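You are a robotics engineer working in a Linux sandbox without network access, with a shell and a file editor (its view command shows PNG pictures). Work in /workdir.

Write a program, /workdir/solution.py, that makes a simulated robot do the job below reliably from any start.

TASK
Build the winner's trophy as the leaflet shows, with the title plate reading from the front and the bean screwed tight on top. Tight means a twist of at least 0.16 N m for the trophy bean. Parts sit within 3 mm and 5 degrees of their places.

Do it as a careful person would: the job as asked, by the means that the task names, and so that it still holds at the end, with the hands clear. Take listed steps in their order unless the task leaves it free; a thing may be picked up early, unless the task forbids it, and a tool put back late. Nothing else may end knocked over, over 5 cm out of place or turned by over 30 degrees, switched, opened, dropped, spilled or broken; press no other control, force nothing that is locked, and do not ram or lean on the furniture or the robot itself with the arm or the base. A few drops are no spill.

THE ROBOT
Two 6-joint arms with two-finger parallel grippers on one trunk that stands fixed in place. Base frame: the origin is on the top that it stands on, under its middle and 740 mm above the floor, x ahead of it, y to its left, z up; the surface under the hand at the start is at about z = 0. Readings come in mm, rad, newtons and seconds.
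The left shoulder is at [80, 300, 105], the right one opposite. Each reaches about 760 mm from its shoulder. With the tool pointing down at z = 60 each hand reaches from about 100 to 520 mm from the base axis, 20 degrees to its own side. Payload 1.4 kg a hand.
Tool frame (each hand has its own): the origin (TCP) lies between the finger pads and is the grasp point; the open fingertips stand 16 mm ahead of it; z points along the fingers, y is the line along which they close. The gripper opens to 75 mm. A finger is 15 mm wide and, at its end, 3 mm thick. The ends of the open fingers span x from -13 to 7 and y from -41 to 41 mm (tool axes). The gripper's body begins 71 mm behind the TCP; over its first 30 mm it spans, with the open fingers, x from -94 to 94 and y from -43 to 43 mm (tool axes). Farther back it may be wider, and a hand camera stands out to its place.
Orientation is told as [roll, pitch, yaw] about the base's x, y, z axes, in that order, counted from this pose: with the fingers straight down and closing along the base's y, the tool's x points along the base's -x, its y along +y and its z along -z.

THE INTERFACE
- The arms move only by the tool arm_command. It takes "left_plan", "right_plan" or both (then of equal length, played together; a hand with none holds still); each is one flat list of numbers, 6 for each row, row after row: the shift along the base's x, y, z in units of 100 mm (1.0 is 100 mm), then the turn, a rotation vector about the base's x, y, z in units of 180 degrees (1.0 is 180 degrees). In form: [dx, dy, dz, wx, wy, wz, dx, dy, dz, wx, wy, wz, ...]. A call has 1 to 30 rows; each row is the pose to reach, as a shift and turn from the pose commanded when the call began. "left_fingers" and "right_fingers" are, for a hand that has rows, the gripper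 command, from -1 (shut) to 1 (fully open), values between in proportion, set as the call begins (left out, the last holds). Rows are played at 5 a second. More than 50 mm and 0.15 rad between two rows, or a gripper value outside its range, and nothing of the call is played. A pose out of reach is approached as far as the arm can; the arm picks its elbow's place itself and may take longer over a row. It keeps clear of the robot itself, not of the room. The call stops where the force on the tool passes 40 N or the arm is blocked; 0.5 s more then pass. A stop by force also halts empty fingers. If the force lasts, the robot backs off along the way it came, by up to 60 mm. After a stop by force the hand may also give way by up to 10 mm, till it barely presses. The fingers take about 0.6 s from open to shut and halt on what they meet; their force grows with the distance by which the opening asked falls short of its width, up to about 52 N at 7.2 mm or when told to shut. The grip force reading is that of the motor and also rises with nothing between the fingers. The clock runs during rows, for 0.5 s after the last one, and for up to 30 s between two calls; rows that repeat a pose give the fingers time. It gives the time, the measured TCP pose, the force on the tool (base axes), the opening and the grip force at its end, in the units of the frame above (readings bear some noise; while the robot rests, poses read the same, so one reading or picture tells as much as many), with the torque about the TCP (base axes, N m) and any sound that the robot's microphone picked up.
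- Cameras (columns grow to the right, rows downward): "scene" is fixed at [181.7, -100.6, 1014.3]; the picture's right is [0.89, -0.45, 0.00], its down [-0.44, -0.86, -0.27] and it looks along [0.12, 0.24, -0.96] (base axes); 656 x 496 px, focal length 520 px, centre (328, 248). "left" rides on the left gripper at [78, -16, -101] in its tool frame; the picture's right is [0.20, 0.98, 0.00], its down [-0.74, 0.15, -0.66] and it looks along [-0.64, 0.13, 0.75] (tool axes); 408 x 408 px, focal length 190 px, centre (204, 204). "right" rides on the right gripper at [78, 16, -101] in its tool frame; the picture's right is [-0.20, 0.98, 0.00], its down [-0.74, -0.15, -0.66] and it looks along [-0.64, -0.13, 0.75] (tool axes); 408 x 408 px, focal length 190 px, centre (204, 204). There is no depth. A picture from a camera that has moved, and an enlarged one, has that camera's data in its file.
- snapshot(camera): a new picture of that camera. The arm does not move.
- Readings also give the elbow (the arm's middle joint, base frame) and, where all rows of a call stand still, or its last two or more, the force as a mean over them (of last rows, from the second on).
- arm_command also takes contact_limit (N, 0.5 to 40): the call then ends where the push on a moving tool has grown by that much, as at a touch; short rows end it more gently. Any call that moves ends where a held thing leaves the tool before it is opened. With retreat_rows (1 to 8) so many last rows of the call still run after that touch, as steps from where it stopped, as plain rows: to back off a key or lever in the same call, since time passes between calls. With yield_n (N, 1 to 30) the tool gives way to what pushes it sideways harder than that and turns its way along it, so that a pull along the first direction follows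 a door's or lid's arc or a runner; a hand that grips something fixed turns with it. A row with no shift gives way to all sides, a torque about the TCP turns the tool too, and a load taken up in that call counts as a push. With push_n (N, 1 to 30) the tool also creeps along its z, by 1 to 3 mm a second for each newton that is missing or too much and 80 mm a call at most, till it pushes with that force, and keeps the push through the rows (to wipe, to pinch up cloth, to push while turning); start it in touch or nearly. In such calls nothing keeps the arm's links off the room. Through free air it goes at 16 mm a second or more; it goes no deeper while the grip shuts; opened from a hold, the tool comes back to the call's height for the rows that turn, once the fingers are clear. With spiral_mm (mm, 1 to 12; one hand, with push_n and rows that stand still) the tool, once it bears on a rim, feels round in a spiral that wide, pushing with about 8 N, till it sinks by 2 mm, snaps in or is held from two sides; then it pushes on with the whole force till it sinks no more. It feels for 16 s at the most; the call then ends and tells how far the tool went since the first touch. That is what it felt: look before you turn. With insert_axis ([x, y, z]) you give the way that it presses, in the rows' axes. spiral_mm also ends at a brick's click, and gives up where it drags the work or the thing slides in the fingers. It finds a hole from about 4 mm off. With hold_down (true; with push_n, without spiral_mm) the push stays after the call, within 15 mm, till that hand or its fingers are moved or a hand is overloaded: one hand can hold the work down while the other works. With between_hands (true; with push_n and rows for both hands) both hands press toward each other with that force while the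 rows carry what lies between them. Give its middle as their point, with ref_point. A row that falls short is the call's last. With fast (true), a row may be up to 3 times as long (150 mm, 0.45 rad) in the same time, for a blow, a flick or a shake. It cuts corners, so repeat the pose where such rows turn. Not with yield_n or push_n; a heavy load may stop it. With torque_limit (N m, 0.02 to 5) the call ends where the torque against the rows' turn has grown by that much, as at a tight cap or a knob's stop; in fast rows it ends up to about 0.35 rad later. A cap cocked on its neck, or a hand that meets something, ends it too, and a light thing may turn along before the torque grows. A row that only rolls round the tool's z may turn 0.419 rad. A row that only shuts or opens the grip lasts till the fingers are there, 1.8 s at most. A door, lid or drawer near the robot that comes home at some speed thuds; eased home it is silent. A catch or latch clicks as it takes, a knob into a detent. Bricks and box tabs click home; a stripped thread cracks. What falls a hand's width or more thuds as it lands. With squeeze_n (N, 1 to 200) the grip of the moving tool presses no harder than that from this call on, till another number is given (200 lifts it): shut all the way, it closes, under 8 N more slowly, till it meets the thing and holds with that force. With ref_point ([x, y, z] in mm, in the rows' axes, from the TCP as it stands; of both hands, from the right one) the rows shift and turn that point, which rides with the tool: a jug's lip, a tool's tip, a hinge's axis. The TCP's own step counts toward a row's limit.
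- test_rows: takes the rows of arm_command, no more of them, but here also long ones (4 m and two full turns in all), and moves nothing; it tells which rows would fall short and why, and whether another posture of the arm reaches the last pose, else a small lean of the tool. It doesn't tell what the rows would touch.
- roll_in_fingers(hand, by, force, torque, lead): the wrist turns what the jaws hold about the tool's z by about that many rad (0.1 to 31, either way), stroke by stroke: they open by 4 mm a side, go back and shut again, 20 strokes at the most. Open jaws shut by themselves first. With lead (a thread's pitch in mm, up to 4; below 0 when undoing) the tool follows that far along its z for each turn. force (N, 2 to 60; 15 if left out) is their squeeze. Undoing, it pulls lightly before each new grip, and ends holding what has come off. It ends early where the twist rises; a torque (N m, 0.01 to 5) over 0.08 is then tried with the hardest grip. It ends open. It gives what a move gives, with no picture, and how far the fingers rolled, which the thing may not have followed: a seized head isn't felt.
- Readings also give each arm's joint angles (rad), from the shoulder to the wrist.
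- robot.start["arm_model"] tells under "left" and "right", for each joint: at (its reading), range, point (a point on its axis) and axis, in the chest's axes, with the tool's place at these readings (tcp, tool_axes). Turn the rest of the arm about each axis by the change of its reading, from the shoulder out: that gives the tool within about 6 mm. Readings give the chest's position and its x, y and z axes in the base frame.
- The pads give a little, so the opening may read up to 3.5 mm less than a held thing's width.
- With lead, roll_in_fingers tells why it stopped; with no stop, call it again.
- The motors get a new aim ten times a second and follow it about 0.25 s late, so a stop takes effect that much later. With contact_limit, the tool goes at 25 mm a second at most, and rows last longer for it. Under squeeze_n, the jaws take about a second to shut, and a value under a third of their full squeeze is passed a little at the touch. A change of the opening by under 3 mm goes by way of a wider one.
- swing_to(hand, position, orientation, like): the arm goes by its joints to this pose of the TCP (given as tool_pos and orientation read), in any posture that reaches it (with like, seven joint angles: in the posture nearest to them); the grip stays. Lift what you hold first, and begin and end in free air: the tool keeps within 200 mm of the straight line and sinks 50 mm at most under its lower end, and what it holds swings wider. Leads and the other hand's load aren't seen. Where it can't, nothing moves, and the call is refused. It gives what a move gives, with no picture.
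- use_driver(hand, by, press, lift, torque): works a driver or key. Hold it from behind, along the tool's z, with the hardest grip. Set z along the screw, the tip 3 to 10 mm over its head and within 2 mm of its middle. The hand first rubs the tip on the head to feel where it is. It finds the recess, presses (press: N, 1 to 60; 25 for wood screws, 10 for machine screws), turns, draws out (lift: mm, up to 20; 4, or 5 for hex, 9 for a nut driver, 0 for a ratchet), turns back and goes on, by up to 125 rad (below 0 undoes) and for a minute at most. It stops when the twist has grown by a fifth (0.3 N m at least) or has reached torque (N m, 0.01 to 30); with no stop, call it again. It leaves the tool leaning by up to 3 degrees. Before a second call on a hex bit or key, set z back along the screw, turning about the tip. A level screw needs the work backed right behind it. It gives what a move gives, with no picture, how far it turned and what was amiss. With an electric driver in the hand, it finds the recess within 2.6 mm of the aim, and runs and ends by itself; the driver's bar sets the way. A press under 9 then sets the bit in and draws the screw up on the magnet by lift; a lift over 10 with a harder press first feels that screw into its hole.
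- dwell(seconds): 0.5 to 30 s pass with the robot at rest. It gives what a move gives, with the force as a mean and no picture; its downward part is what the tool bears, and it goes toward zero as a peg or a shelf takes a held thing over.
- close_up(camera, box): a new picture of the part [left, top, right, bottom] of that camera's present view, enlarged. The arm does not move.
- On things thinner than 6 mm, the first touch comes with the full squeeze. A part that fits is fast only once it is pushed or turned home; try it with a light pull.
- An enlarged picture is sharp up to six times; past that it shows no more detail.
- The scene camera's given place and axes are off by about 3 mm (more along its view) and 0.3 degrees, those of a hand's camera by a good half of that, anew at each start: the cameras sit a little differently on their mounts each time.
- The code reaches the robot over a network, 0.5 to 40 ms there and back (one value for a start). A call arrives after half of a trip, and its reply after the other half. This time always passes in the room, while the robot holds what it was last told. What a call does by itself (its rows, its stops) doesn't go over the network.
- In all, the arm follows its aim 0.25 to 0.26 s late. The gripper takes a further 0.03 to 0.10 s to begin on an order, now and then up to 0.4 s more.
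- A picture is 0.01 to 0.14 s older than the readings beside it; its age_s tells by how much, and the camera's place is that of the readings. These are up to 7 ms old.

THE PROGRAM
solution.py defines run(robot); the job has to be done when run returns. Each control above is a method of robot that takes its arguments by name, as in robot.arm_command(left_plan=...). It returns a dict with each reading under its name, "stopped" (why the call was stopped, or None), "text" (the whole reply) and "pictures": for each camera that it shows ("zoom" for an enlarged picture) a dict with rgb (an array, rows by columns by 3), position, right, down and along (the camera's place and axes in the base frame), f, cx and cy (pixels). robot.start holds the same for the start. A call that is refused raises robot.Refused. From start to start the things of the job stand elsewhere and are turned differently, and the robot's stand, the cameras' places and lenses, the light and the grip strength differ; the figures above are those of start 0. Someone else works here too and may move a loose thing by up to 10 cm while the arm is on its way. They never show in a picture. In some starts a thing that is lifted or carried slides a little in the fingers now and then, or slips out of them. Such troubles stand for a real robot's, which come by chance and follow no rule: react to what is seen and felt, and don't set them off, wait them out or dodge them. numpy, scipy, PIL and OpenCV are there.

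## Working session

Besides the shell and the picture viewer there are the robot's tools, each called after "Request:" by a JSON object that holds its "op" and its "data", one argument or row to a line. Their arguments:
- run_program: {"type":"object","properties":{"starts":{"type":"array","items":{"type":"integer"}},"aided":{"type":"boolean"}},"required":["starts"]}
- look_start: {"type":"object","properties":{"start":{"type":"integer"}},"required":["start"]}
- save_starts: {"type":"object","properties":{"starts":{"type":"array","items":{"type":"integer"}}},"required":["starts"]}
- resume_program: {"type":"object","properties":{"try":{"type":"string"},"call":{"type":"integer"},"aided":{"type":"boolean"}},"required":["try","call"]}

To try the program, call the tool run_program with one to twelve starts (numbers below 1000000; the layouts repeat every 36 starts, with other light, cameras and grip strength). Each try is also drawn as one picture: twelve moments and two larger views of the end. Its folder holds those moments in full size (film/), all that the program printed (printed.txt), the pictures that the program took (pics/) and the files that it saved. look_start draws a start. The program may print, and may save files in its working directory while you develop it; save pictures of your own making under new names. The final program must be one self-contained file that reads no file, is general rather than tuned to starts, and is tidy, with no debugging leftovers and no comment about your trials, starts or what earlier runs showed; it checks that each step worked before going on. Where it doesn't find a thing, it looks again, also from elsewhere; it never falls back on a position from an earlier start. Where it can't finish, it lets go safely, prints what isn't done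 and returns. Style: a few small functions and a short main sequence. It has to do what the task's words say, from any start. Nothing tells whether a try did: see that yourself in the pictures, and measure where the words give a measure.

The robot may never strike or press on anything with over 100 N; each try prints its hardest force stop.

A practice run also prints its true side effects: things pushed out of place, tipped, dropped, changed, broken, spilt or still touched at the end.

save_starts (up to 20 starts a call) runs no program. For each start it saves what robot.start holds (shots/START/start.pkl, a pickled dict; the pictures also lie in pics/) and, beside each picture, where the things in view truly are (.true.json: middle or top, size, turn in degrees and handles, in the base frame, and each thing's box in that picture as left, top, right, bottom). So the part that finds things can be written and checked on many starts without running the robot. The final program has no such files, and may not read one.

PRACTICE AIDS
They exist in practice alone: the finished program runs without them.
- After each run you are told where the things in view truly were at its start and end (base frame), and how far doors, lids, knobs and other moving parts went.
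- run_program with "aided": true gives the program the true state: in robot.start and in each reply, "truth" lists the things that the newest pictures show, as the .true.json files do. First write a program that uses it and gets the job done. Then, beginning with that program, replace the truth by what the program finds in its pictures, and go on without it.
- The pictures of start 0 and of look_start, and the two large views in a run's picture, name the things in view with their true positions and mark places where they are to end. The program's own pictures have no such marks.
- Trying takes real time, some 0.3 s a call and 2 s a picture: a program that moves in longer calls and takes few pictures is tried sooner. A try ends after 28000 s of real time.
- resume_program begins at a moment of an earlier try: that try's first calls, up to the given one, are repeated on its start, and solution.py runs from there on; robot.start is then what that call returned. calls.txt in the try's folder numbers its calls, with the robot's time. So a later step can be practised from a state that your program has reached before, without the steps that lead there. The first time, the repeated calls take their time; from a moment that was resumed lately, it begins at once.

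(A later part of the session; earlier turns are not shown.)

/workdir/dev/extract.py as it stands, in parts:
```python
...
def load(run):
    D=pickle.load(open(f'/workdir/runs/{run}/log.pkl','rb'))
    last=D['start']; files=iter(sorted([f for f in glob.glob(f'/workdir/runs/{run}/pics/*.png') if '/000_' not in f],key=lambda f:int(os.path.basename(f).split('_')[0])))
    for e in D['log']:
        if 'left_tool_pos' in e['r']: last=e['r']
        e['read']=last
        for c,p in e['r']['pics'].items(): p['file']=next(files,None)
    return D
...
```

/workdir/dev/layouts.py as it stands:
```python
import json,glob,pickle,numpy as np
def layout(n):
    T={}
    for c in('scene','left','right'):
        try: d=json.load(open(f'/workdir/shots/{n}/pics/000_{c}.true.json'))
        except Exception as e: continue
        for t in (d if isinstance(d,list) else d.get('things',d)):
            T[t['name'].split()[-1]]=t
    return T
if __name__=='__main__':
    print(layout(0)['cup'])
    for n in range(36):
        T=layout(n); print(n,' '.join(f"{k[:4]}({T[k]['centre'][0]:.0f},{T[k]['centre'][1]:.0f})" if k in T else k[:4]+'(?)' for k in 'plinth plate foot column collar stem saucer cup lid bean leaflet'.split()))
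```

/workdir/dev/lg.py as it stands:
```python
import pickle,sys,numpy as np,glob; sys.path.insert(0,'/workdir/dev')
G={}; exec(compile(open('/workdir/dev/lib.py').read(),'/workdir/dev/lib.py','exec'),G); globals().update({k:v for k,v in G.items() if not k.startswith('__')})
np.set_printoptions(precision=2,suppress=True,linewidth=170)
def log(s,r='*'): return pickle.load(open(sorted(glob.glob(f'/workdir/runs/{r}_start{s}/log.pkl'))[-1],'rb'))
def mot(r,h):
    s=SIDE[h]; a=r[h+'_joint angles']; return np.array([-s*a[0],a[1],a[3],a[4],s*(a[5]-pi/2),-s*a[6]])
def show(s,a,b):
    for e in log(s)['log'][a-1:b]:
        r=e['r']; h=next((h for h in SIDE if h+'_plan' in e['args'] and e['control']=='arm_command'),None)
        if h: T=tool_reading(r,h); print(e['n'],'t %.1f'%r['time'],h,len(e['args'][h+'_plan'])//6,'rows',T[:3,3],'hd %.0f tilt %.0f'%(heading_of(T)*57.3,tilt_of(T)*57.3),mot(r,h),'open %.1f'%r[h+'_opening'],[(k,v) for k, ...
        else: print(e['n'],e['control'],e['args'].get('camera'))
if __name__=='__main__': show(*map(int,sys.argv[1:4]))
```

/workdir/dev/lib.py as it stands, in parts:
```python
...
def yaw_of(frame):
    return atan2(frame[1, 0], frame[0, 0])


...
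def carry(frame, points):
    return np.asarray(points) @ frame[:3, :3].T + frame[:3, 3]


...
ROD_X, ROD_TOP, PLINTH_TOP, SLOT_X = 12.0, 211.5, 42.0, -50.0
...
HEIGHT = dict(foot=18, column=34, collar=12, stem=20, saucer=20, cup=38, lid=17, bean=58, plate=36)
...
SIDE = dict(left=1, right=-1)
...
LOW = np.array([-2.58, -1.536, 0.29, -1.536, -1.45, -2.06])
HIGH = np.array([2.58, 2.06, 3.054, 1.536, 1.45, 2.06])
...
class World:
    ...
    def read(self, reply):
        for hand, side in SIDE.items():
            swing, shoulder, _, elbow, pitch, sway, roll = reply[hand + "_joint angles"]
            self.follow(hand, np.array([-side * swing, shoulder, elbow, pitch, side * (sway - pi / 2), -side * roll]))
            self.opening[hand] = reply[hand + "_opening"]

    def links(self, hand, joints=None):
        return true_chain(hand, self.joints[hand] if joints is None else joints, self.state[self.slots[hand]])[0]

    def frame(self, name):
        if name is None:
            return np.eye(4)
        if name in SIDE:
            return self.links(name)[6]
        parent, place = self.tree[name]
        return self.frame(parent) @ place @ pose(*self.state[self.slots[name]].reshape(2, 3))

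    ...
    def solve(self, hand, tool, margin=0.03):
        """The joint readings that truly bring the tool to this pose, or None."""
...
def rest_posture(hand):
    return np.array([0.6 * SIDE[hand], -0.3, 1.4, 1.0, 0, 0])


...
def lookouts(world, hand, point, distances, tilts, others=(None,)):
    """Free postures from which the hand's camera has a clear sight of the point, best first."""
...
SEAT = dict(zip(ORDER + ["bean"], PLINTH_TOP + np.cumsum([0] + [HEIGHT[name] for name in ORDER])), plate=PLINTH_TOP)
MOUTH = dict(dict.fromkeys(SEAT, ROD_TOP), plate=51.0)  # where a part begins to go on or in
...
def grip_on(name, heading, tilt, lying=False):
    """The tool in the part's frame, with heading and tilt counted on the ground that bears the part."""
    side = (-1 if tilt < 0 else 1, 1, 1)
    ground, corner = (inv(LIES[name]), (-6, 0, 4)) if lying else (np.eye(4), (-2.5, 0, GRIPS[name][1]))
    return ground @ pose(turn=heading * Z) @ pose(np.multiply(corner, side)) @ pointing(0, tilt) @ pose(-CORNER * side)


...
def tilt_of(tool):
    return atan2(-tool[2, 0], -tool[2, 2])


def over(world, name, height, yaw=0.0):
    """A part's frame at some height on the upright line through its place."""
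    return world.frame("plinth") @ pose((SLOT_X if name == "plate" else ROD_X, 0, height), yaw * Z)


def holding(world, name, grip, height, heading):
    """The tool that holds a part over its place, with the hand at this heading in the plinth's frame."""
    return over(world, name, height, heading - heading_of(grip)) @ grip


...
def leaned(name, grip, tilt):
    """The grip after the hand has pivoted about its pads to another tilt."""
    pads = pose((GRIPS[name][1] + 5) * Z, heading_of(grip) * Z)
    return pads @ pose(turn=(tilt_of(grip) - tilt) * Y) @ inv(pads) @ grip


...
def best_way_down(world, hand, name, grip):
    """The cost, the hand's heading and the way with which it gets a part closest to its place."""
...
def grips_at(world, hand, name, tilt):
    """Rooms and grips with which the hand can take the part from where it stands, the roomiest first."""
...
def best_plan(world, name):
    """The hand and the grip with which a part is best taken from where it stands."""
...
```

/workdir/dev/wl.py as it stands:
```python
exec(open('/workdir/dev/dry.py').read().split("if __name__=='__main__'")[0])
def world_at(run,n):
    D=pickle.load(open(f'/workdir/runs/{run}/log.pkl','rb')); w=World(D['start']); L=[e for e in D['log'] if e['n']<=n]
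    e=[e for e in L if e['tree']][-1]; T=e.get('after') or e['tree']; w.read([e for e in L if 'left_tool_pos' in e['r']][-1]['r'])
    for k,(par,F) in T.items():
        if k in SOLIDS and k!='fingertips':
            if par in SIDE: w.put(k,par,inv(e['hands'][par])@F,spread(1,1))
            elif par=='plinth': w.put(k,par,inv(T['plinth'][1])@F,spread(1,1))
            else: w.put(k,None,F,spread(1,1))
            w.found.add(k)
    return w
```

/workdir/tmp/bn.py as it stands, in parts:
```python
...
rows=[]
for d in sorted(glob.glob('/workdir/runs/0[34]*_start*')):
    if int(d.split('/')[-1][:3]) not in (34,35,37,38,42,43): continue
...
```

```bash
cd /workdir && cat dev/dry.py | head -80; ls runs | grep 043; grep -n "handle\|TROUBLE" runs/043_start191/notes.txt | head -30
```

```text
"""kinematic dry run of solution.py's steps: python dev/dry.py N [N ...]"""
import sys,pickle,time,os,glob,traceback; sys.path.insert(0,'/workdir/dev')
import numpy as np
from layouts import layout
np.set_printoptions(precision=2,suppress=True,linewidth=170)
G={}; exec(compile(open('/workdir/dev/lib.py').read(),'/workdir/dev/lib.py','exec'),G); globals().update({k:v for k,v in G.items() if not k.startswith('__')})
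VERB=os.environ.get('V'); EV=[]
G.update(note=lambda *a: print(*a) if VERB else None,force=lambda *a:0,TRUTH={},brief=lambda n:'',print=lambda *a: EV.append('P:'+str(a[0])),DEBUG=False)
def fit(view,name,needed=.6):
    return .9 if len(outline(view,name)[0])>=12 else 0.
G['fit']=fit
G['handle_votes']=lambda v: 10.*(np.arange(360)==round(G['turn_in_place'](v.world,'cup')*57.296)%360)
class Dry:
    class Refused(Exception): pass
    def __init__(s,n):
        s.start=pickle.load(open(f'/workdir/shots/{n}/start.pkl','rb')); s.r={k:v for k,v in s.start.items() if k!='pictures'}; s.t=0; s.pics=0; s.turn=0; s.calls=0; s.worst=(99,)
    def arm_command(s,**k):
        h='left' if 'left_plan' in k else 'right'; rig=s.rig; w=rig.world; rows=np.reshape(k[h+'_plan'],(-1,6)); assert len(rows)<=30; s.t+=len(rows)*.2+.5; s.calls+=1
        old=s.r[h+'_joint angles']; q=rig.drives[h].aim+rig.drives[h].lead*BACKLASH; d=SIDE[h]; s.r[h+'_joint angles']=[-d*q[0],q[1],0,q[2],q[3],d*q[4]+pi/2,-d*q[5]]
        if h+'_fingers' in k:
            o=(k[h+'_fingers']+1)*37.5
            if o==0:
                n=min((n for n in GRIPS if n in w.tree),key=lambda n:norm(carry(w.frame(n),(0,0,GRIPS[n][1]+8))-w.frame(h)[:3,3])); o=width_in(n,inv(w.frame(n))@w.frame(h))-1
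            s.r[h+'_opening']=o
        s.r['stopped']=None
        if 'torque_limit' in k:
            s.turn+=1
            if s.turn>1: s.r['stopped']='torque'; s.r[h+'_joint angles']=old
        return dict(s.r)
    def test_rows(s,**k): return {}
    def snapshot(s,camera): s.pics+=1; return dict(pictures={camera:s.start['pictures'][camera]})
    def close_up(s,camera,box):
        p=s.start['pictures'][camera]; k=p['rgb'].shape[1]/(box[2]-box[0]); s.pics+=1
        return dict(pictures={'zoom':dict(p,f=p['f']*k,cx=(p['cx']-box[0])*k,cy=(p['cy']-box[1])*k)})
def put_truth(w,T,sp=spread((1,1,.1),(.1,.1,1))):
    for n,t in T.items():
        yaw=radians(t['yaw']+(90 if n in('plinth','plate','rest','leaflet') else 0)); F=pose([*t['centre'][:2],8 if n=='plate' else 0],yaw*Z)
        w.put(n,None,F@pose(-10*X) if n=='cup' else F,sp); w.found.add(n)
    if 'rest' in T: w.put('plate','rest',pose(8*Z),spread((.3,.7,.2),(.1,1,.2)))
CUR=['']
def logged(fn,text):
    f=G[fn]
    def g(*a,**k):
        t=text(*a,**k)
        if t: EV.append(t)
        return f(*a,**k)
    G[fn]=g
logged('put_down',lambda rig,h,n:'relay:'+n); logged('best_stroke',lambda w,a:'cupturn%.0f'%(a*57.3))
logged('lower',lambda rig,h,n,yaw,way:way[-1][0]-SEAT[n]>12 and 'high:%s/%.0f'%(n,way[-1][0]-SEAT[n]))
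_p=Rig.play
def play(s,hand,way,*a,**k):
    w=s.world
    if not k.get('touching') and not a and sys._getframe(1).f_code.co_name=='travel':
        sp=Space(w,hand,floor=0); m=min(sp.room(j) for x,y in zip([w.joints[hand],*way],way) for j in in_steps(hand,x,y))
        if m<6:
            j=min((j for x,y in zip([w.joints[hand],*way],way) for j in in_steps(hand,x,y)),key=sp.room); fr=w.links(hand,j); hb=hand_bodies(hand,fr[6],sp.opening); L=link_bodies(fr)
            c={n:clearance(hb+L[1:],w.bodies([n])) for n in w.things() if w.parent(n)!=hand}; c['self']=clearance(hb,L[:2])-7; c['other']=clearance(hb+L[1:],sp.other)-14
            EV.append('tight:%s/%.0f(%s,%s,start %.0f end %.0f)'%(CUR[0],m,min(c,key=c.get),sys._getframe(2).f_code.co_name,sp.room(w.joints[hand]),sp.room(way[-1])))
    return _p(s,hand,way,*a,**k)
Rig.play=play
def setup(n):
    r=Dry(n); rig=r.rig=Rig(r); w=rig.world; put_truth(w,layout(n))
    w.found.add('leaflet')
    for h in SIDE: rise(rig,h)
    return r,rig
if __name__=='__main__':
  for n in map(int,sys.argv[1:]):
    t0=time.time(); EV.clear(); r,rig=setup(n); w=rig.world
    for name in ['plate']+ORDER+['bean']:
        CUR[0]=name
        try:
            if name not in w.tree: raise Trouble('unknown')
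            build_in(rig,name)
        except Exception as e:
            tb=traceback.extract_tb(e.__traceback__); EV.append('FAIL:%s:%s@%s'%(name,e,'>'.join(f.name for f in tb[1:5])))
            if VERB: traceback.print_exc()
            w.put(name,'plinth',inv(w.frame('plinth'))@over(w,name,SEAT[name],FINAL_YAW.get(name,0)),spread(1,1))
            for h in SIDE: rig.play(h,[rest_posture(h)])
    print(n,'sim %.0fs calls %d pics %d cpu %.0fs'%(r.t,r.calls,r.pics,time.time()-t0),' '.join(dict.fromkeys(EV)),flush=True)
043_start177
043_start178
043_start185
043_start187
043_start188
043_start189
043_start190
043_start191
043_start192
043_start193
043_start194
043_start195
370:[339] handle left -186 lead 16.6 <cup 242 -198 165 y174 t0> plinth est 0.3 <plinth 240 -200 105 y-90 t0>
379:[352] handle left -112 lead 4.1 <cup 248 -208 165 y-110 t0> plinth est 0.2 <plinth 240 -200 105 y-90 t0>
383:[354] handle right -111 lead 18.0 <cup 248 -208 165 y-110 t0> plinth est 0.1 <plinth 240 -200 105 y-90 t0>
390:[366] handle left -100 lead 0.5 <cup 252 -210 165 y-88 t0> plinth est 0.1 <plinth 240 -200 105 y-90 t0>
394:[369] handle left -100 lead 0.9 <cup 252 -210 165 y-88 t0> plinth est -0.1 <plinth 240 -200 105 y-90 t0>
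397:[371] handle left -88 lead 2.3 <cup 252 -210 165 y-88 t0> plinth est -0.1 <plinth 240 -200 105 y-90 t0>
398:[371] TROUBLE cup the cup's handle is not seen clearly <cup 252 -210 165 y-88 t0>
407:[375] handle left -35 lead 0.0 <cup 252 -210 165 y-88 t0> plinth est -0.1 <plinth 240 -200 105 y-90 t0>
410:[376] handle left -35 lead 0.0 <cup 252 -210 165 y-88 t0> plinth est -0.1 <plinth 240 -200 105 y-90 t0>
413:[378] handle left -88 lead 2.2 <cup 252 -210 165 y-88 t0> plinth est -0.1 <plinth 240 -200 105 y-90 t0>
414:[378] TROUBLE cup the cup's handle is not seen clearly <cup 252 -210 165 y-88 t0>
424:[383] handle left -99 lead 0.1 <cup 252 -210 165 y-88 t0> plinth est -0.2 <plinth 240 -200 105 y-90 t0>
428:[385] handle left -99 lead 0.2 <cup 252 -210 165 y-88 t0> plinth est -0.2 <plinth 240 -200 105 y-90 t0>
431:[387] handle left -88 lead 1.0 <cup 252 -210 165 y-88 t0> plinth est -0.2 <plinth 240 -200 105 y-90 t0>
432:[387] TROUBLE cup the cup's handle is not seen clearly <cup 252 -210 165 y-88 t0>
442:[392] handle left -26 lead 0.1 <cup 252 -210 165 y-88 t0> plinth est -0.2 <plinth 240 -200 105 y-90 t0>
446:[394] handle left -26 lead 0.1 <cup 252 -210 165 y-88 t0> plinth est -0.2 <plinth 240 -200 105 y-90 t0>
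449:[396] handle left -88 lead 0.3 <cup 252 -210 165 y-88 t0> plinth est -0.2 <plinth 240 -200 105 y-90 t0>
450:[396] TROUBLE cup the cup's handle is not seen clearly <cup 252 -210 165 y-88 t0>
460:[401] handle left -99 lead 0.0 <cup 252 -210 165 y-88 t0> plinth est -0.2 <plinth 240 -200 105 y-90 t0>
464:[403] handle left -25 lead 0.1 <cup 252 -210 165 y-88 t0> plinth est -0.2 <plinth 240 -200 105 y-90 t0>
467:[405] handle left -89 lead 1.6 <cup 252 -210 165 y-88 t0> plinth est -0.2 <plinth 240 -200 105 y-90 t0>
468:[405] TROUBLE cup the cup's handle is not seen clearly <cup 252 -210 165 y-88 t0>
477:[409] handle left -27 lead 0.1 <cup 252 -210 165 y-88 t0> plinth est -0.2 <plinth 240 -200 105 y-90 t0>
480:[410] handle left -27 lead 0.1 <cup 252 -210 165 y-88 t0> plinth est -0.2 <plinth 240 -200 105 y-90 t0>
483:[412] handle left -88 lead 3.1 <cup 252 -210 165 y-88 t0> plinth est -0.2 <plinth 240 -200 105 y-90 t0>
484:[412] TROUBLE cup the cup's handle is not seen clearly <cup 252 -210 165 y-88 t0>
494:[417] handle left -25 lead 0.0 <cup 252 -210 165 y-88 t0> plinth est -0.2 <plinth 240 -200 105 y-90 t0>
498:[419] handle left -25 lead 0.1 <cup 252 -210 165 y-88 t0> plinth est -0.2 <plinth 240 -200 105 y-90 t0>
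501:[421] handle left -88 lead 1.0 <cup 252 -210 165 y-88 t0> plinth est -0.2 <plinth 240 -200 105 y-90 t0>
```

```bash
cd /workdir && grep -n "def handle_votes" -A28 src/f_recognising.py; grep -v "   fit" runs/043_start189/notes.txt | awk '/DONE lid/{f=1} f' | cut -c1-200 | head -70
```

```text
[359] DONE lid wall 832
[360] SAVED lid 507.5
[362] !! every row is in reach 
[369] closed bean 21.2 [ 1.64 -0.52  0.05] [ 0.15 -0.18 -0.06] [-0.47 -0.33  1.03]
[371] ===== bean right tilt 35 ends 0.0 heading 64
[373] seen {'plinth', 'lid', 'bean'} [ 0.21  3.04 24.43] sd [0.82 1.21 0.95] in hand [ 3.75 -0.42  2.09 -0.53 -3.83  4.34]
[373] TROUBLE bean the right arm cannot reach along its way <bean 250 100 265 y-103 t1>
[377] stand down bean [ 330. -210.    0.]
[386] !! every row is in reach 
[393] closed bean 20.9 [ 0.34 -0.37 -0.56] [-0.2   0.2  -0.21] [ 0.89 -0.22  1.43]
[395] ===== bean right tilt 35 ends 0.0 heading 64
[397] seen {'plinth', 'lid', 'bean'} [ 3.39 -0.73 24.16] sd [0.8  1.19 0.94] in hand [ 2.89 -0.29  0.84 -0.52 -3.77  3.45]
[397] TROUBLE bean the right arm cannot reach along its way <bean 253 97 265 y-107 t0>
[400] stand down bean [ 330. -210.    0.]
[409] !! every row is in reach 
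[416] closed bean 21.2 [ 1.11 -0.18  0.63] [-0.   -0.05 -0.08] [-0.48 -0.7   0.98]
[418] ===== bean right tilt 35 ends 0.0 heading 64
[420] seen {'plinth', 'lid', 'bean'} [-0.48  7.24 21.7 ] sd [0.81 1.19 0.95] in hand [ 3.58 -0.46  1.84 -0.67 -3.85  4.8 ]
[420] TROUBLE bean the right arm cannot reach along its way <bean 249 104 263 y-103 t0>
[423] stand down bean [ 330. -210.    0.]
[432] refused bean left 35.00257814874628
[434] !! every row is in reach 
[443] closed bean 29.9 [3.93 2.64 5.42] [ 0.11  0.8  -0.11] [-2.38  5.01  0.46]
[445] ===== bean left tilt 35 ends 0.0 heading -5
[446] STOPPED stopped in row 8 (left hand): the held thing left the tool; the commanded pose is now the measured one
[446] !! heard thud
[446] TROUBLE bean the left arm was stopped: stopped in row 8 (left hand): the held thing left the tool; the commanded pose is now the measured one <bean 330 -124 29 y-126 t0>
[449] search ['bean'] bean right [0.81 0.16 1.56 1.19 0.   0.03]
[452] tried plinth 0.94 0.95 -0 s1.2|
[453] tried 
[454] tried plinth 0.81 0.62 2 s0.6|
[455] tried bean 0.97 0.78 54 s1.0| bean~ 0.82 0.29 90 s1.0|
[455] ROUND right ['bean', 'plinth'] | hunches {} | bean(4/180) rest(2/1) plinth(3/0) leaflet(3/0)
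[457] !! every row is in reach 
[464] closed bean 20.9 [ 1.26  0.97 -0.33] [-0.08  0.09  0.03] [0.16 0.1  1.36]
[466] ===== bean right tilt 35 ends 0.0 heading 64
[468] seen {'plinth', 'lid', 'bean'} [ 2.54  2.53 26.24] sd [0.79 1.18 0.94] in hand [ 3.43 -0.42  1.37 -0.74 -3.77  2.68]
[468] TROUBLE bean the right arm cannot reach along its way <bean 253 100 267 y-108 t0>
[472] stand down bean [ 330. -210.    0.]
[481] !! every row is in reach 
[488] closed bean 22.0 [ 0.2  -0.31  0.08] [-0.04 -0.08  0.17] [0.35 0.6  2.19]
[490] stand down bean [ 330. -210.    0.]
[499] !! every row is in reach 
[506] closed bean 22.0 [-0.36  0.87  0.08] [ 0.05 -0.09 -0.12] [0.45 0.1  1.67]
[508] ===== bean right tilt 35 ends 0.0 heading 64
[511] seen {'plinth', 'lid', 'bean'} [ 2.26  1.84 20.98] sd [0.8  1.2  0.93] in hand [ 1.21  0.16  0.21  1.26 -2.67  0.45]
[514] seen {'bean', 'lid'} [-0.7   1.38  3.84] sd [0.74 1.05 0.93] in hand [ 1.25  0.14  0.26  1.45 -3.08  0.74]
[515] at -4 [-0.55  0.14 -1.2 ] [-1.1  0.9 -0.3]
[516] pushed [-0.92 -0.06 -2.06] [1.7 3.9 5.3]
[521] inspect bean left set() [-0.  0.  6.] <bean 240 99 232 y-173 t26>
[522] inspect bean right {'lid'} [0. 0. 6.] <bean 240 99 232 y-173 t26>
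[524] inspect bean left {'lid'} [-0. -0.  6.] <bean 240 99 232 y-173 t26>
[526] inspect bean right {'lid'} [-0. -0.  6.] <bean 240 99 232 y-173 t26>
[528] inspect bean right {'lid'} [0. 0. 6.] <bean 240 99 232 y-173 t26>
[528] TROUBLE bean the bean is not seen in its place <bean 240 99 232 y-173 t26>
[530] search ['bean'] bean left [-0.86 -0.25  1.7   1.41 -0.03 -0.08]
[533] tried leaflet 0.99 1.00 11 s0.5|
[534] tried plinth 0.96 0.81 1 s1.1| plinth 0.96 0.74 -180 s0.6| plinth 0.89 0.65 89 s0.5|
[534] ROUND left ['leaflet'] | hunches {} | rest(2/1) plinth(3/0) leaflet(3/0)
[534] search ['bean'] None scene None
[536] tried leaflet 0.99 1.00 12 s0.5|
[537] tried plinth 0.96 0.94 -1 s1.1|
[538] tried leaflet 0.97 1.00 10 s0.5|
[539] tried rest 0.47 0.00 58 s0.5|
[539] ROUND scene ['leaflet', 'plinth'] | hunches {} | rest(2/1) plinth(3/0) leaflet(3/0)
[539] search ['bean'] None left None
[541] tried leaflet 0.99 1.00 11 s0.5|
[542] tried plinth 0.95 0.77 -0 s1.1| plinth 0.96 0.74 -180 s0.6| plinth 0.89 0.69 89 s0.5|
[542] ROUND left ['leaflet'] | hunches {} | rest(2/1) plinth(3/0) leaflet(3/0)
[542] search ['bean'] None right None
```

```bash
cd /workdir && export OMP_NUM_THREADS=1 && cat src/[a-z]_*.py > dev/lib.py && grep -n "def handle_votes" -A22 src/*.py | cut -d- -f3- ; cat > tmp/v1.py <<'E'
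exec(open('/workdir/dev/wl.py').read())
for run,n in (('043_start191',378),):
    w=world_at(run,n)
    for h in SIDE: w.motors[h]=w.joints[h]=rest_posture(h)
    point=carry(w.frame('cup'),HEIGHT['cup']/2*Z); print(point)
    for h in SIDE:
        for tilt in (65,50,35,15,0,-15):
            for d in (160,190,230,280,340):
                L=list(lookouts(w,h,point,(d,),(tilt,)))
                if L: print(h,tilt,d,[ '%.0f'%np.degrees(atan2(*(w.links(h,j)[6]@w.tree[h+' camera'][1])[1::-1,3]-point[1::-1])) for j in L])
E
python tmp/v1.py
```

```text
src/e_outlines.py:96:def handle_votes(view):
    """For each whole degree by which the cup may be turned on the plinth, how well its handle shows there."""
    world = view.world
    frame, eye = pose(world.frame("cup")[:3, 3], turn_of(world.frame("plinth"))), world.frame(view.camera)[:3, 3]
    lines = np.array([carry(frame @ pose(turn=radians(degrees) * Z), LOOP) for degrees in range(360)])
    out = np.cross(np.gradient(lines, axis=1), lines - eye)
    out *= 2.8 / norm(out, axis=2, keepdims=True)
    points = np.hstack([lines + out, lines - out])
    pixels, depth = view.project(points)
    normals = pixels - np.roll(pixels, len(LOOP), axis=1)
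    screens = world.bodies(name for name in ("cup", "saucer", "lid") if name in world.tree)
    screens = screens[:1] + screens[2:] + world.arm_bodies("left") + world.arm_bodies("right")
    shown = view.within(pixels) & ~hidden(eye, points.reshape(-1, 3), screens, 0).reshape(depth.shape)
    edges = on_edge(view, pixels, normals / norm(normals, axis=2, keepdims=True), 0.27 * view.focal / depth.mean())
    return ((edges - 0.3) * shown).sum(1)


def best_shift(view, pixels, normals, doubt):
    """The shift in the picture, within its doubt, that lays the outline on the strongest edges."""
    reach = np.minimum(3.5 * np.sqrt(np.diag(doubt)) + 4, 150)
    stride = max(1.0, reach.max() / 30)
    shifts = np.stack(np.meshgrid(*[np.arange(-r, r, stride) for r in reach]), -1).reshape(-1, 2)
    few = slice(None, None, len(pixels) // 150 + 1)
[ 255.19 -200.51  165.32]
left 65 160 ['117', '137', '97', '157', '77']
left 65 190 ['117', '137', '97', '157', '77']
left 65 230 ['117', '137', '97', '77']
left 65 280 ['117', '137', '97', '77']
left 65 340 ['117', '137', '97', '77']
left 50 160 ['118', '138', '98']
left 50 190 ['118', '138', '98']
left 50 230 ['118', '138', '98', '78']
left 50 280 ['118', '138', '98', '78']
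left 50 340 ['118', '138', '98']
right 50 160 ['-159', '-139', '-179', '-119', '161']
right 35 160 ['-160', '-140', '180', '-120', '160']
right 35 190 ['-160', '-140', '180']
right 35 230 ['-160']
```

```bash
cd /workdir && export OMP_NUM_THREADS=1 && cat > tmp/v2.py <<'E'
import sys; sys.path.insert(0,'dev')
from lg import *
import re,os
print(ROD_TOP,SEAT['bean'],HEIGHT['bean'])
for d in sorted(glob.glob('runs/0[34]*_start*')):
    if not os.path.exists(d+'/log.pkl') or not os.path.exists(d+'/notes.txt'): continue
    N=open(d+'/notes.txt').read().splitlines(); idx=[i for i,l in enumerate(N) if '===== bean' in l]
    if not idx: continue
    try: L={e['n']:e for e in pickle.load(open(d+'/log.pkl','rb'))['log']}
    except Exception: continue
    for i in idx:
        h=N[i].split()[3]
        p=next((l for l in N[i+1:] if 'pushed' in l or '=====' in l),'')
        if 'pushed' not in p: continue
        n=int(p[1:p.index(']')]); e=[e for k,e in L.items() if k<=n and e['tree']][-1]; T=e.get('after') or e['tree']
        z0=float(re.findall(r'-?\d+\.?\d*',p.split('pushed')[1])[2])
        k=n+1
        while L[k]['control']=='arm_command' and len(L[k]['args'].get(h+'_plan',[]))>18: k+=1
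        dz=L[k-1]['hands'][h][2,3]-L[n]['hands'][h][2,3]
        ins=next((l for l in N[i+1:] if 'inspect bean' in l and "'bean'" in l),'')
        print(d[5:],h,'push %.1f twist %.1f'%(z0,z0+dz),'calls',k-n-1,ins.split('}')[-1])
E
python tmp/v2.py | sort -k4 -n | awk 'NR<=8 || NR>=45'
```

```text
031_start116 right push -6.2 twist -6.7 calls 1 
035_start136 right push -6.1 twist -5.9 calls 1 
042_start177 right push -6.1 twist -7.2 calls 1  [-0.13 -0.03  4.53] <bean 302 0 234 y-81 t0>
034_start121 right push -6.0 twist -5.4 calls 1 
035_start135 right push -6.0 twist -6.0 calls 1 
038_start163 right push -5.8 twist -5.7 calls 1  [-0.02  0.01  5.42] <bean 252 0 234 y-169 t0>
042_start179 right push -5.8 twist -5.9 calls 1  [-0.03  0.1   5.99] <bean 252 -100 234 y179 t0>
031_start109 right push -5.7 twist -6.2 calls 1 
037_start151 right push -5.0 twist -5.3 calls 1  [0.03 0.07 5.5 ] <bean 302 0 234 y-171 t0>
042_start176 right push -5.0 twist -5.4 calls 1  [0.05 0.08 5.2 ] <bean 302 -50 234 y-178 t0>
042_start183 right push -5.0 twist -5.6 calls 1  [0.02 0.02 5.77] <bean 302 -150 234 y-14 t0>
043_start178 right push -5.0 twist -5.1 calls 1  [0.01 0.01 5.16] <bean 302 0 234 y-169 t0>
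043_start195 right push -5.0 twist -5.0 calls 1  [0.03 0.09 5.94] <bean 302 -50 234 y180 t0>
034_start127 right push -4.9 twist -6.2 calls 1 
038_start158 right push -4.9 twist -5.4 calls 1  [0.   0.04 5.68] <bean 302 50 235 y16 t0>
038_start161 right push -4.9 twist -6.2 calls 1  [0.03 0.12 5.52] <bean 252 0 234 y11 t0>
042_start182 right push -4.9 twist -4.5 calls 1  [-0.07  0.02  6.05] <bean 302 50 235 y-162 t0>
034_start131 right push -4.8 twist -5.7 calls 1 
035_start134 right push -4.8 twist -5.5 calls 1 
035_start139 right push -4.8 twist -5.2 calls 1 
035_start140 right push -4.8 twist -4.9 calls 1 
042_start175 right push -4.8 twist -4.9 calls 1  [-0.05  0.04  5.91] <bean 302 50 235 y19 t0>
031_start119 right push -4.5 twist -5.4 calls 1 
043_start185 right push -4.5 twist -4.9 calls 1  [-0.07  0.1   6.26] <bean 302 -50 235 y3 t0>
043_start193 right push -4.5 twist -6.2 calls 1  [0.12 0.14 5.55] <bean 302 50 235 y-159 t0>
038_start160 right push -4.4 twist -6.4 calls 1  [-0.01 -0.09  5.7 ] <bean 302 50 235 y18 t0>
043_start190 right push -3.2 twist -5.6 calls 1  [0.01 0.05 5.39] <bean 252 0 234 y14 t0>
035_start137 left push -2.2 twist -4.5 calls 1 
043_start192 right push -2.2 twist -4.4 calls 1  [0.1  0.12 6.17] <bean 302 100 235 y0 t0>
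043_start189 right push -2.1 twist -1.7 calls 1 
037_start150 right push -0.1 twist -3.6 calls 1  [ 0.03 -0.02  6.  ] <bean 303 250 235 y89 t0>
211.5 201.0 58
```

```bash
cd /workdir && export OMP_NUM_THREADS=1 && python tmp/v2.py | awk '{print $6}' | sort -n | tr '\n' ' '; grep -v "   fit" runs/037_start150/notes.txt | awk '/DONE lid/{f=1} f' | cut -c1-200 | head -16;  grep -v "   fit" runs/043_start192/notes.txt | awk '/DONE lid/{f=1} f' | cut -c1-200 | head -12; grep -n "bean" src/b_shapes.py
```

```text
-7.2 -7.0 -6.8 -6.7 -6.5 -6.4 -6.2 -6.2 -6.2 -6.2 -6.2 -6.1 -6.1 -6.0 -6.0 -6.0 -6.0 -5.9 -5.9 -5.8 -5.8 -5.8 -5.7 -5.7 -5.7 -5.7 -5.6 -5.6 -5.6 -5.5 -5.5 -5.5 -5.5 -5.5 -5.4 -5.4 -5.4 -5.4 -5.4 -5.4 -5.4 -5.4 -5.4 -5.3 -5.3 -5.2 -5.2 -5.2 -5.2 -5.1 -5.1 -5.1 -5.1 -5.0 -5.0 -4.9 -4.9 -4.9 -4.9 -4.9 -4.5 -4.5 -4.5 -4.4 -4.3 -3.6 -1.7  [761] DONE lid wall 1551
[762] SAVED lid 996.2
[764] refused bean left 35.00257814874628
[767] !! every row is in reach 
[767] TAKE bean left  part tilt 35  [355. -51.  29.] <bean 348 -52 29 y92 t0>
[774] closed bean 20.2 [ 0.07 -0.03 -0.05] [ 0.11  0.13 -0.17] [-0.21  0.57  2.16]
[776] ===== bean left tilt 35 ends 0.0 heading 24
[779] DROP bean [367. -17.  93.]
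[779] TROUBLE bean practice drop <bean 406 -23 13 y13 t96>
[781] search ['bean'] bean right [ 0.76  0.42  1.22  1.3  -0.01  0.03]
[784] tried 
[785] tried 
[786] tried bean~ 0.87 0.39 18 s1.0| bean~ 0.76 0.27 -160 s1.0|
[787] tried rest 0.86 0.79 152 s0.8|
[788] tried 
[788] ROUND right [] | hunches {'bean': [412.0, 13.0]} | plinth(4/-0) rest(3/1) leaflet(7/0)
[392] DONE lid wall 871
[393] SAVED lid 535.8
[395] !! every row is in reach 
[404] closed bean 21.9 [-0.2   0.02 -0.83] [ 0.05  0.12 -0.3 ] [ 0.17 -0.42  1.02]
[406] ===== bean right tilt 42 ends 0.0 heading 83
[412] seen {'plinth', 'bean', 'lid'} [-8.66 -3.1  13.83] sd [0.23 0.41 0.24] in hand [-0.1   0.02  2.1  -1.21  1.56 -4.22]
[416] seen {'plinth', 'bean', 'lid'} [-0.34 -0.05  2.97] sd [0.27 0.45 0.29] in hand [ 0.02  0.03  2.15 -1.74  1.75 -5.91]
[417] at -4 [ 1.19  0.75 -0.59] [3.  4.1 3.5]
[418] pushed [ 1.    0.64 -2.16] [1.  1.5 1.7]
[424] inspect bean left {'bean'} [0.1  0.12 6.17] <bean 302 100 235 y0 t0>
[433] closed bean 25.8 [-0.04  0.66 -1.08] [ 0.2   0.56 -0.06] [-0.54  2.77 -3.04]
[434] stroke False False turned 111 [-3.4 -1.5 -0.3] [0.07, -0.1, 0.04] <bean 302 100 234 y-108 t0> <cup 303 89 165 y-89 t0> <plinth 290 100 105 y-90 t0>
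5:HEIGHT = dict(foot=18, column=34, collar=12, stem=20, saucer=20, cup=38, lid=17, bean=58, plate=36)
25:    bean=[lathe((12, 0), (12, 3), (8.3, 13.2)), lathe(*BEAN, flat=0.77, count=32)],
39:        for name, height, middle in (("column", 17, 17), ("stem", 13, 10), ("bean", 12, 31))}
```

```bash
cd /workdir && export OMP_NUM_THREADS=1 && cat > tmp/v3.py <<'E'
exec(open('/workdir/dev/wl.py').read())
w=world_at('043_start189',360)
print(w.frame('bean')[:3,3],yaw_of(w.frame('bean'))*57.3)
for h in SIDE:
    for tilt in (28,35,42,48):
        g=grip_on('bean',0,radians(tilt)); c,hd,way=best_way_down(w,h,'bean',g)
        gs=grips_at(w,h,'bean',radians(tilt))
        print(h,tilt,'cost',c,'hd',hd and hd*57.3,'grips',[round(r) for r,_ in gs])
        if hd is not None:
            for dt in (-.1,-.06,0,.06,.1):
                j=w.solve(h,holding(w,'bean',leaned('bean',g,radians(tilt)+dt),MOUTH['bean']+22,hd),-1); print('    ',dt,j)
print(best_plan(w,'bean')[0],tilt_of(best_plan(w,'bean')[1])*57.3,LOW,HIGH)
w=world_at('043_start189',511)
point = over(w, 'bean', MOUTH['bean'] - 5)[:3, 3]
for tilt in (75,60,45,30):
    for d in (160,190,230,260,300,350):
        L=list(lookouts(w,'left',point,(d,),(tilt,)))
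        if L: print(tilt,d,len(L))
E
python tmp/v3.py
```

```text
[ 429.41 -205.66   -0.  ] -0.9323188939810644
left 28 cost 0.0 hd -22.74891109168407 grips []
     -0.1 [-0.85  0.02  1.18  1.59  0.17 -0.43]
     -0.06 [-0.87 -0.02  1.23  1.54  0.19 -0.43]
     0 [-0.89 -0.08  1.3   1.48  0.22 -0.44]
     0.06 [-0.91 -0.14  1.37  1.41  0.26 -0.45]
     0.1 [-0.93 -0.17  1.41  1.37  0.29 -0.45]
left 35 cost 0.0 hd -10.748027154971066 grips []
     -0.1 [-0.93 -0.06  1.28  1.53  0.34 -0.68]
     -0.06 [-0.95 -0.09  1.32  1.49  0.37 -0.69]
     0 [-0.98 -0.14  1.38  1.43  0.42 -0.7 ]
     0.06 [-1.02 -0.18  1.44  1.38  0.48 -0.71]
     0.1 [-1.04 -0.21  1.48  1.35  0.51 -0.71]
left 42 cost 0.0 hd 1.2528567817419474 grips []
     -0.1 [-1.03 -0.08  1.32  1.55  0.54 -0.96]
     -0.06 [-1.06 -0.1   1.35  1.52  0.58 -0.97]
     0 [-1.1  -0.13  1.4   1.49  0.65 -0.99]
     0.06 [-1.14 -0.16  1.45  1.45  0.71 -1.01]
     0.1 [-1.16 -0.18  1.49  1.43  0.76 -1.03]
left 48 cost 0.0 hd 1.2528567817419474 grips []
     -0.1 [-1.1  -0.13  1.41  1.49  0.65 -1.  ]
     -0.06 [-1.13 -0.15  1.44  1.46  0.7  -1.01]
     0 [-1.17 -0.18  1.49  1.43  0.76 -1.03]
     0.06 [-1.2  -0.2   1.54  1.4   0.83 -1.05]
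     0.1 [-1.23 -0.22  1.57  1.38  0.87 -1.06]
right 28 cost inf hd None grips [20, 20, 20, 20]
right 35 cost 0.0 hd 76.08183589145982 grips [20, 20, 20, 20]
     -0.1 None
     -0.06 None
     0 [ 1.08  0.44  0.71  1.38  0.14 -0.2 ]
     0.06 [ 1.08  0.33  0.9   1.23  0.16 -0.2 ]
     0.1 [ 1.07  0.28  1.    1.15  0.17 -0.2 ]
right 42 cost 0.0 hd 106.08404573324232 grips [20, 20, 20, 20]
     -0.1 None
     -0.06 None
     0 [ 0.97  0.47  0.7   1.44  0.55 -0.74]
     0.06 [ 0.95  0.39  0.86  1.32  0.6  -0.73]
     0.1 [ 0.93  0.34  0.95  1.25  0.63 -0.72]
right 48 cost 0.0 hd 112.08448770159883 grips [20, 20, 20, 20]
     -0.1 [ 0.95  0.57  0.51  1.59  0.61 -0.86]
     -0.06 [ 0.94  0.5   0.66  1.49  0.64 -0.86]
     0 [ 0.91  0.42  0.82  1.38  0.7  -0.85]
     0.06 [ 0.89  0.36  0.94  1.28  0.75 -0.84]
     0.1 [ 0.88  0.32  1.02  1.21  0.79 -0.83]
right 35.00257814874628 [-2.58 -1.54  0.29 -1.54 -1.45 -2.06] [2.58 2.06 3.05 1.54 1.45 2.06]
75 190 2
60 230 2
```

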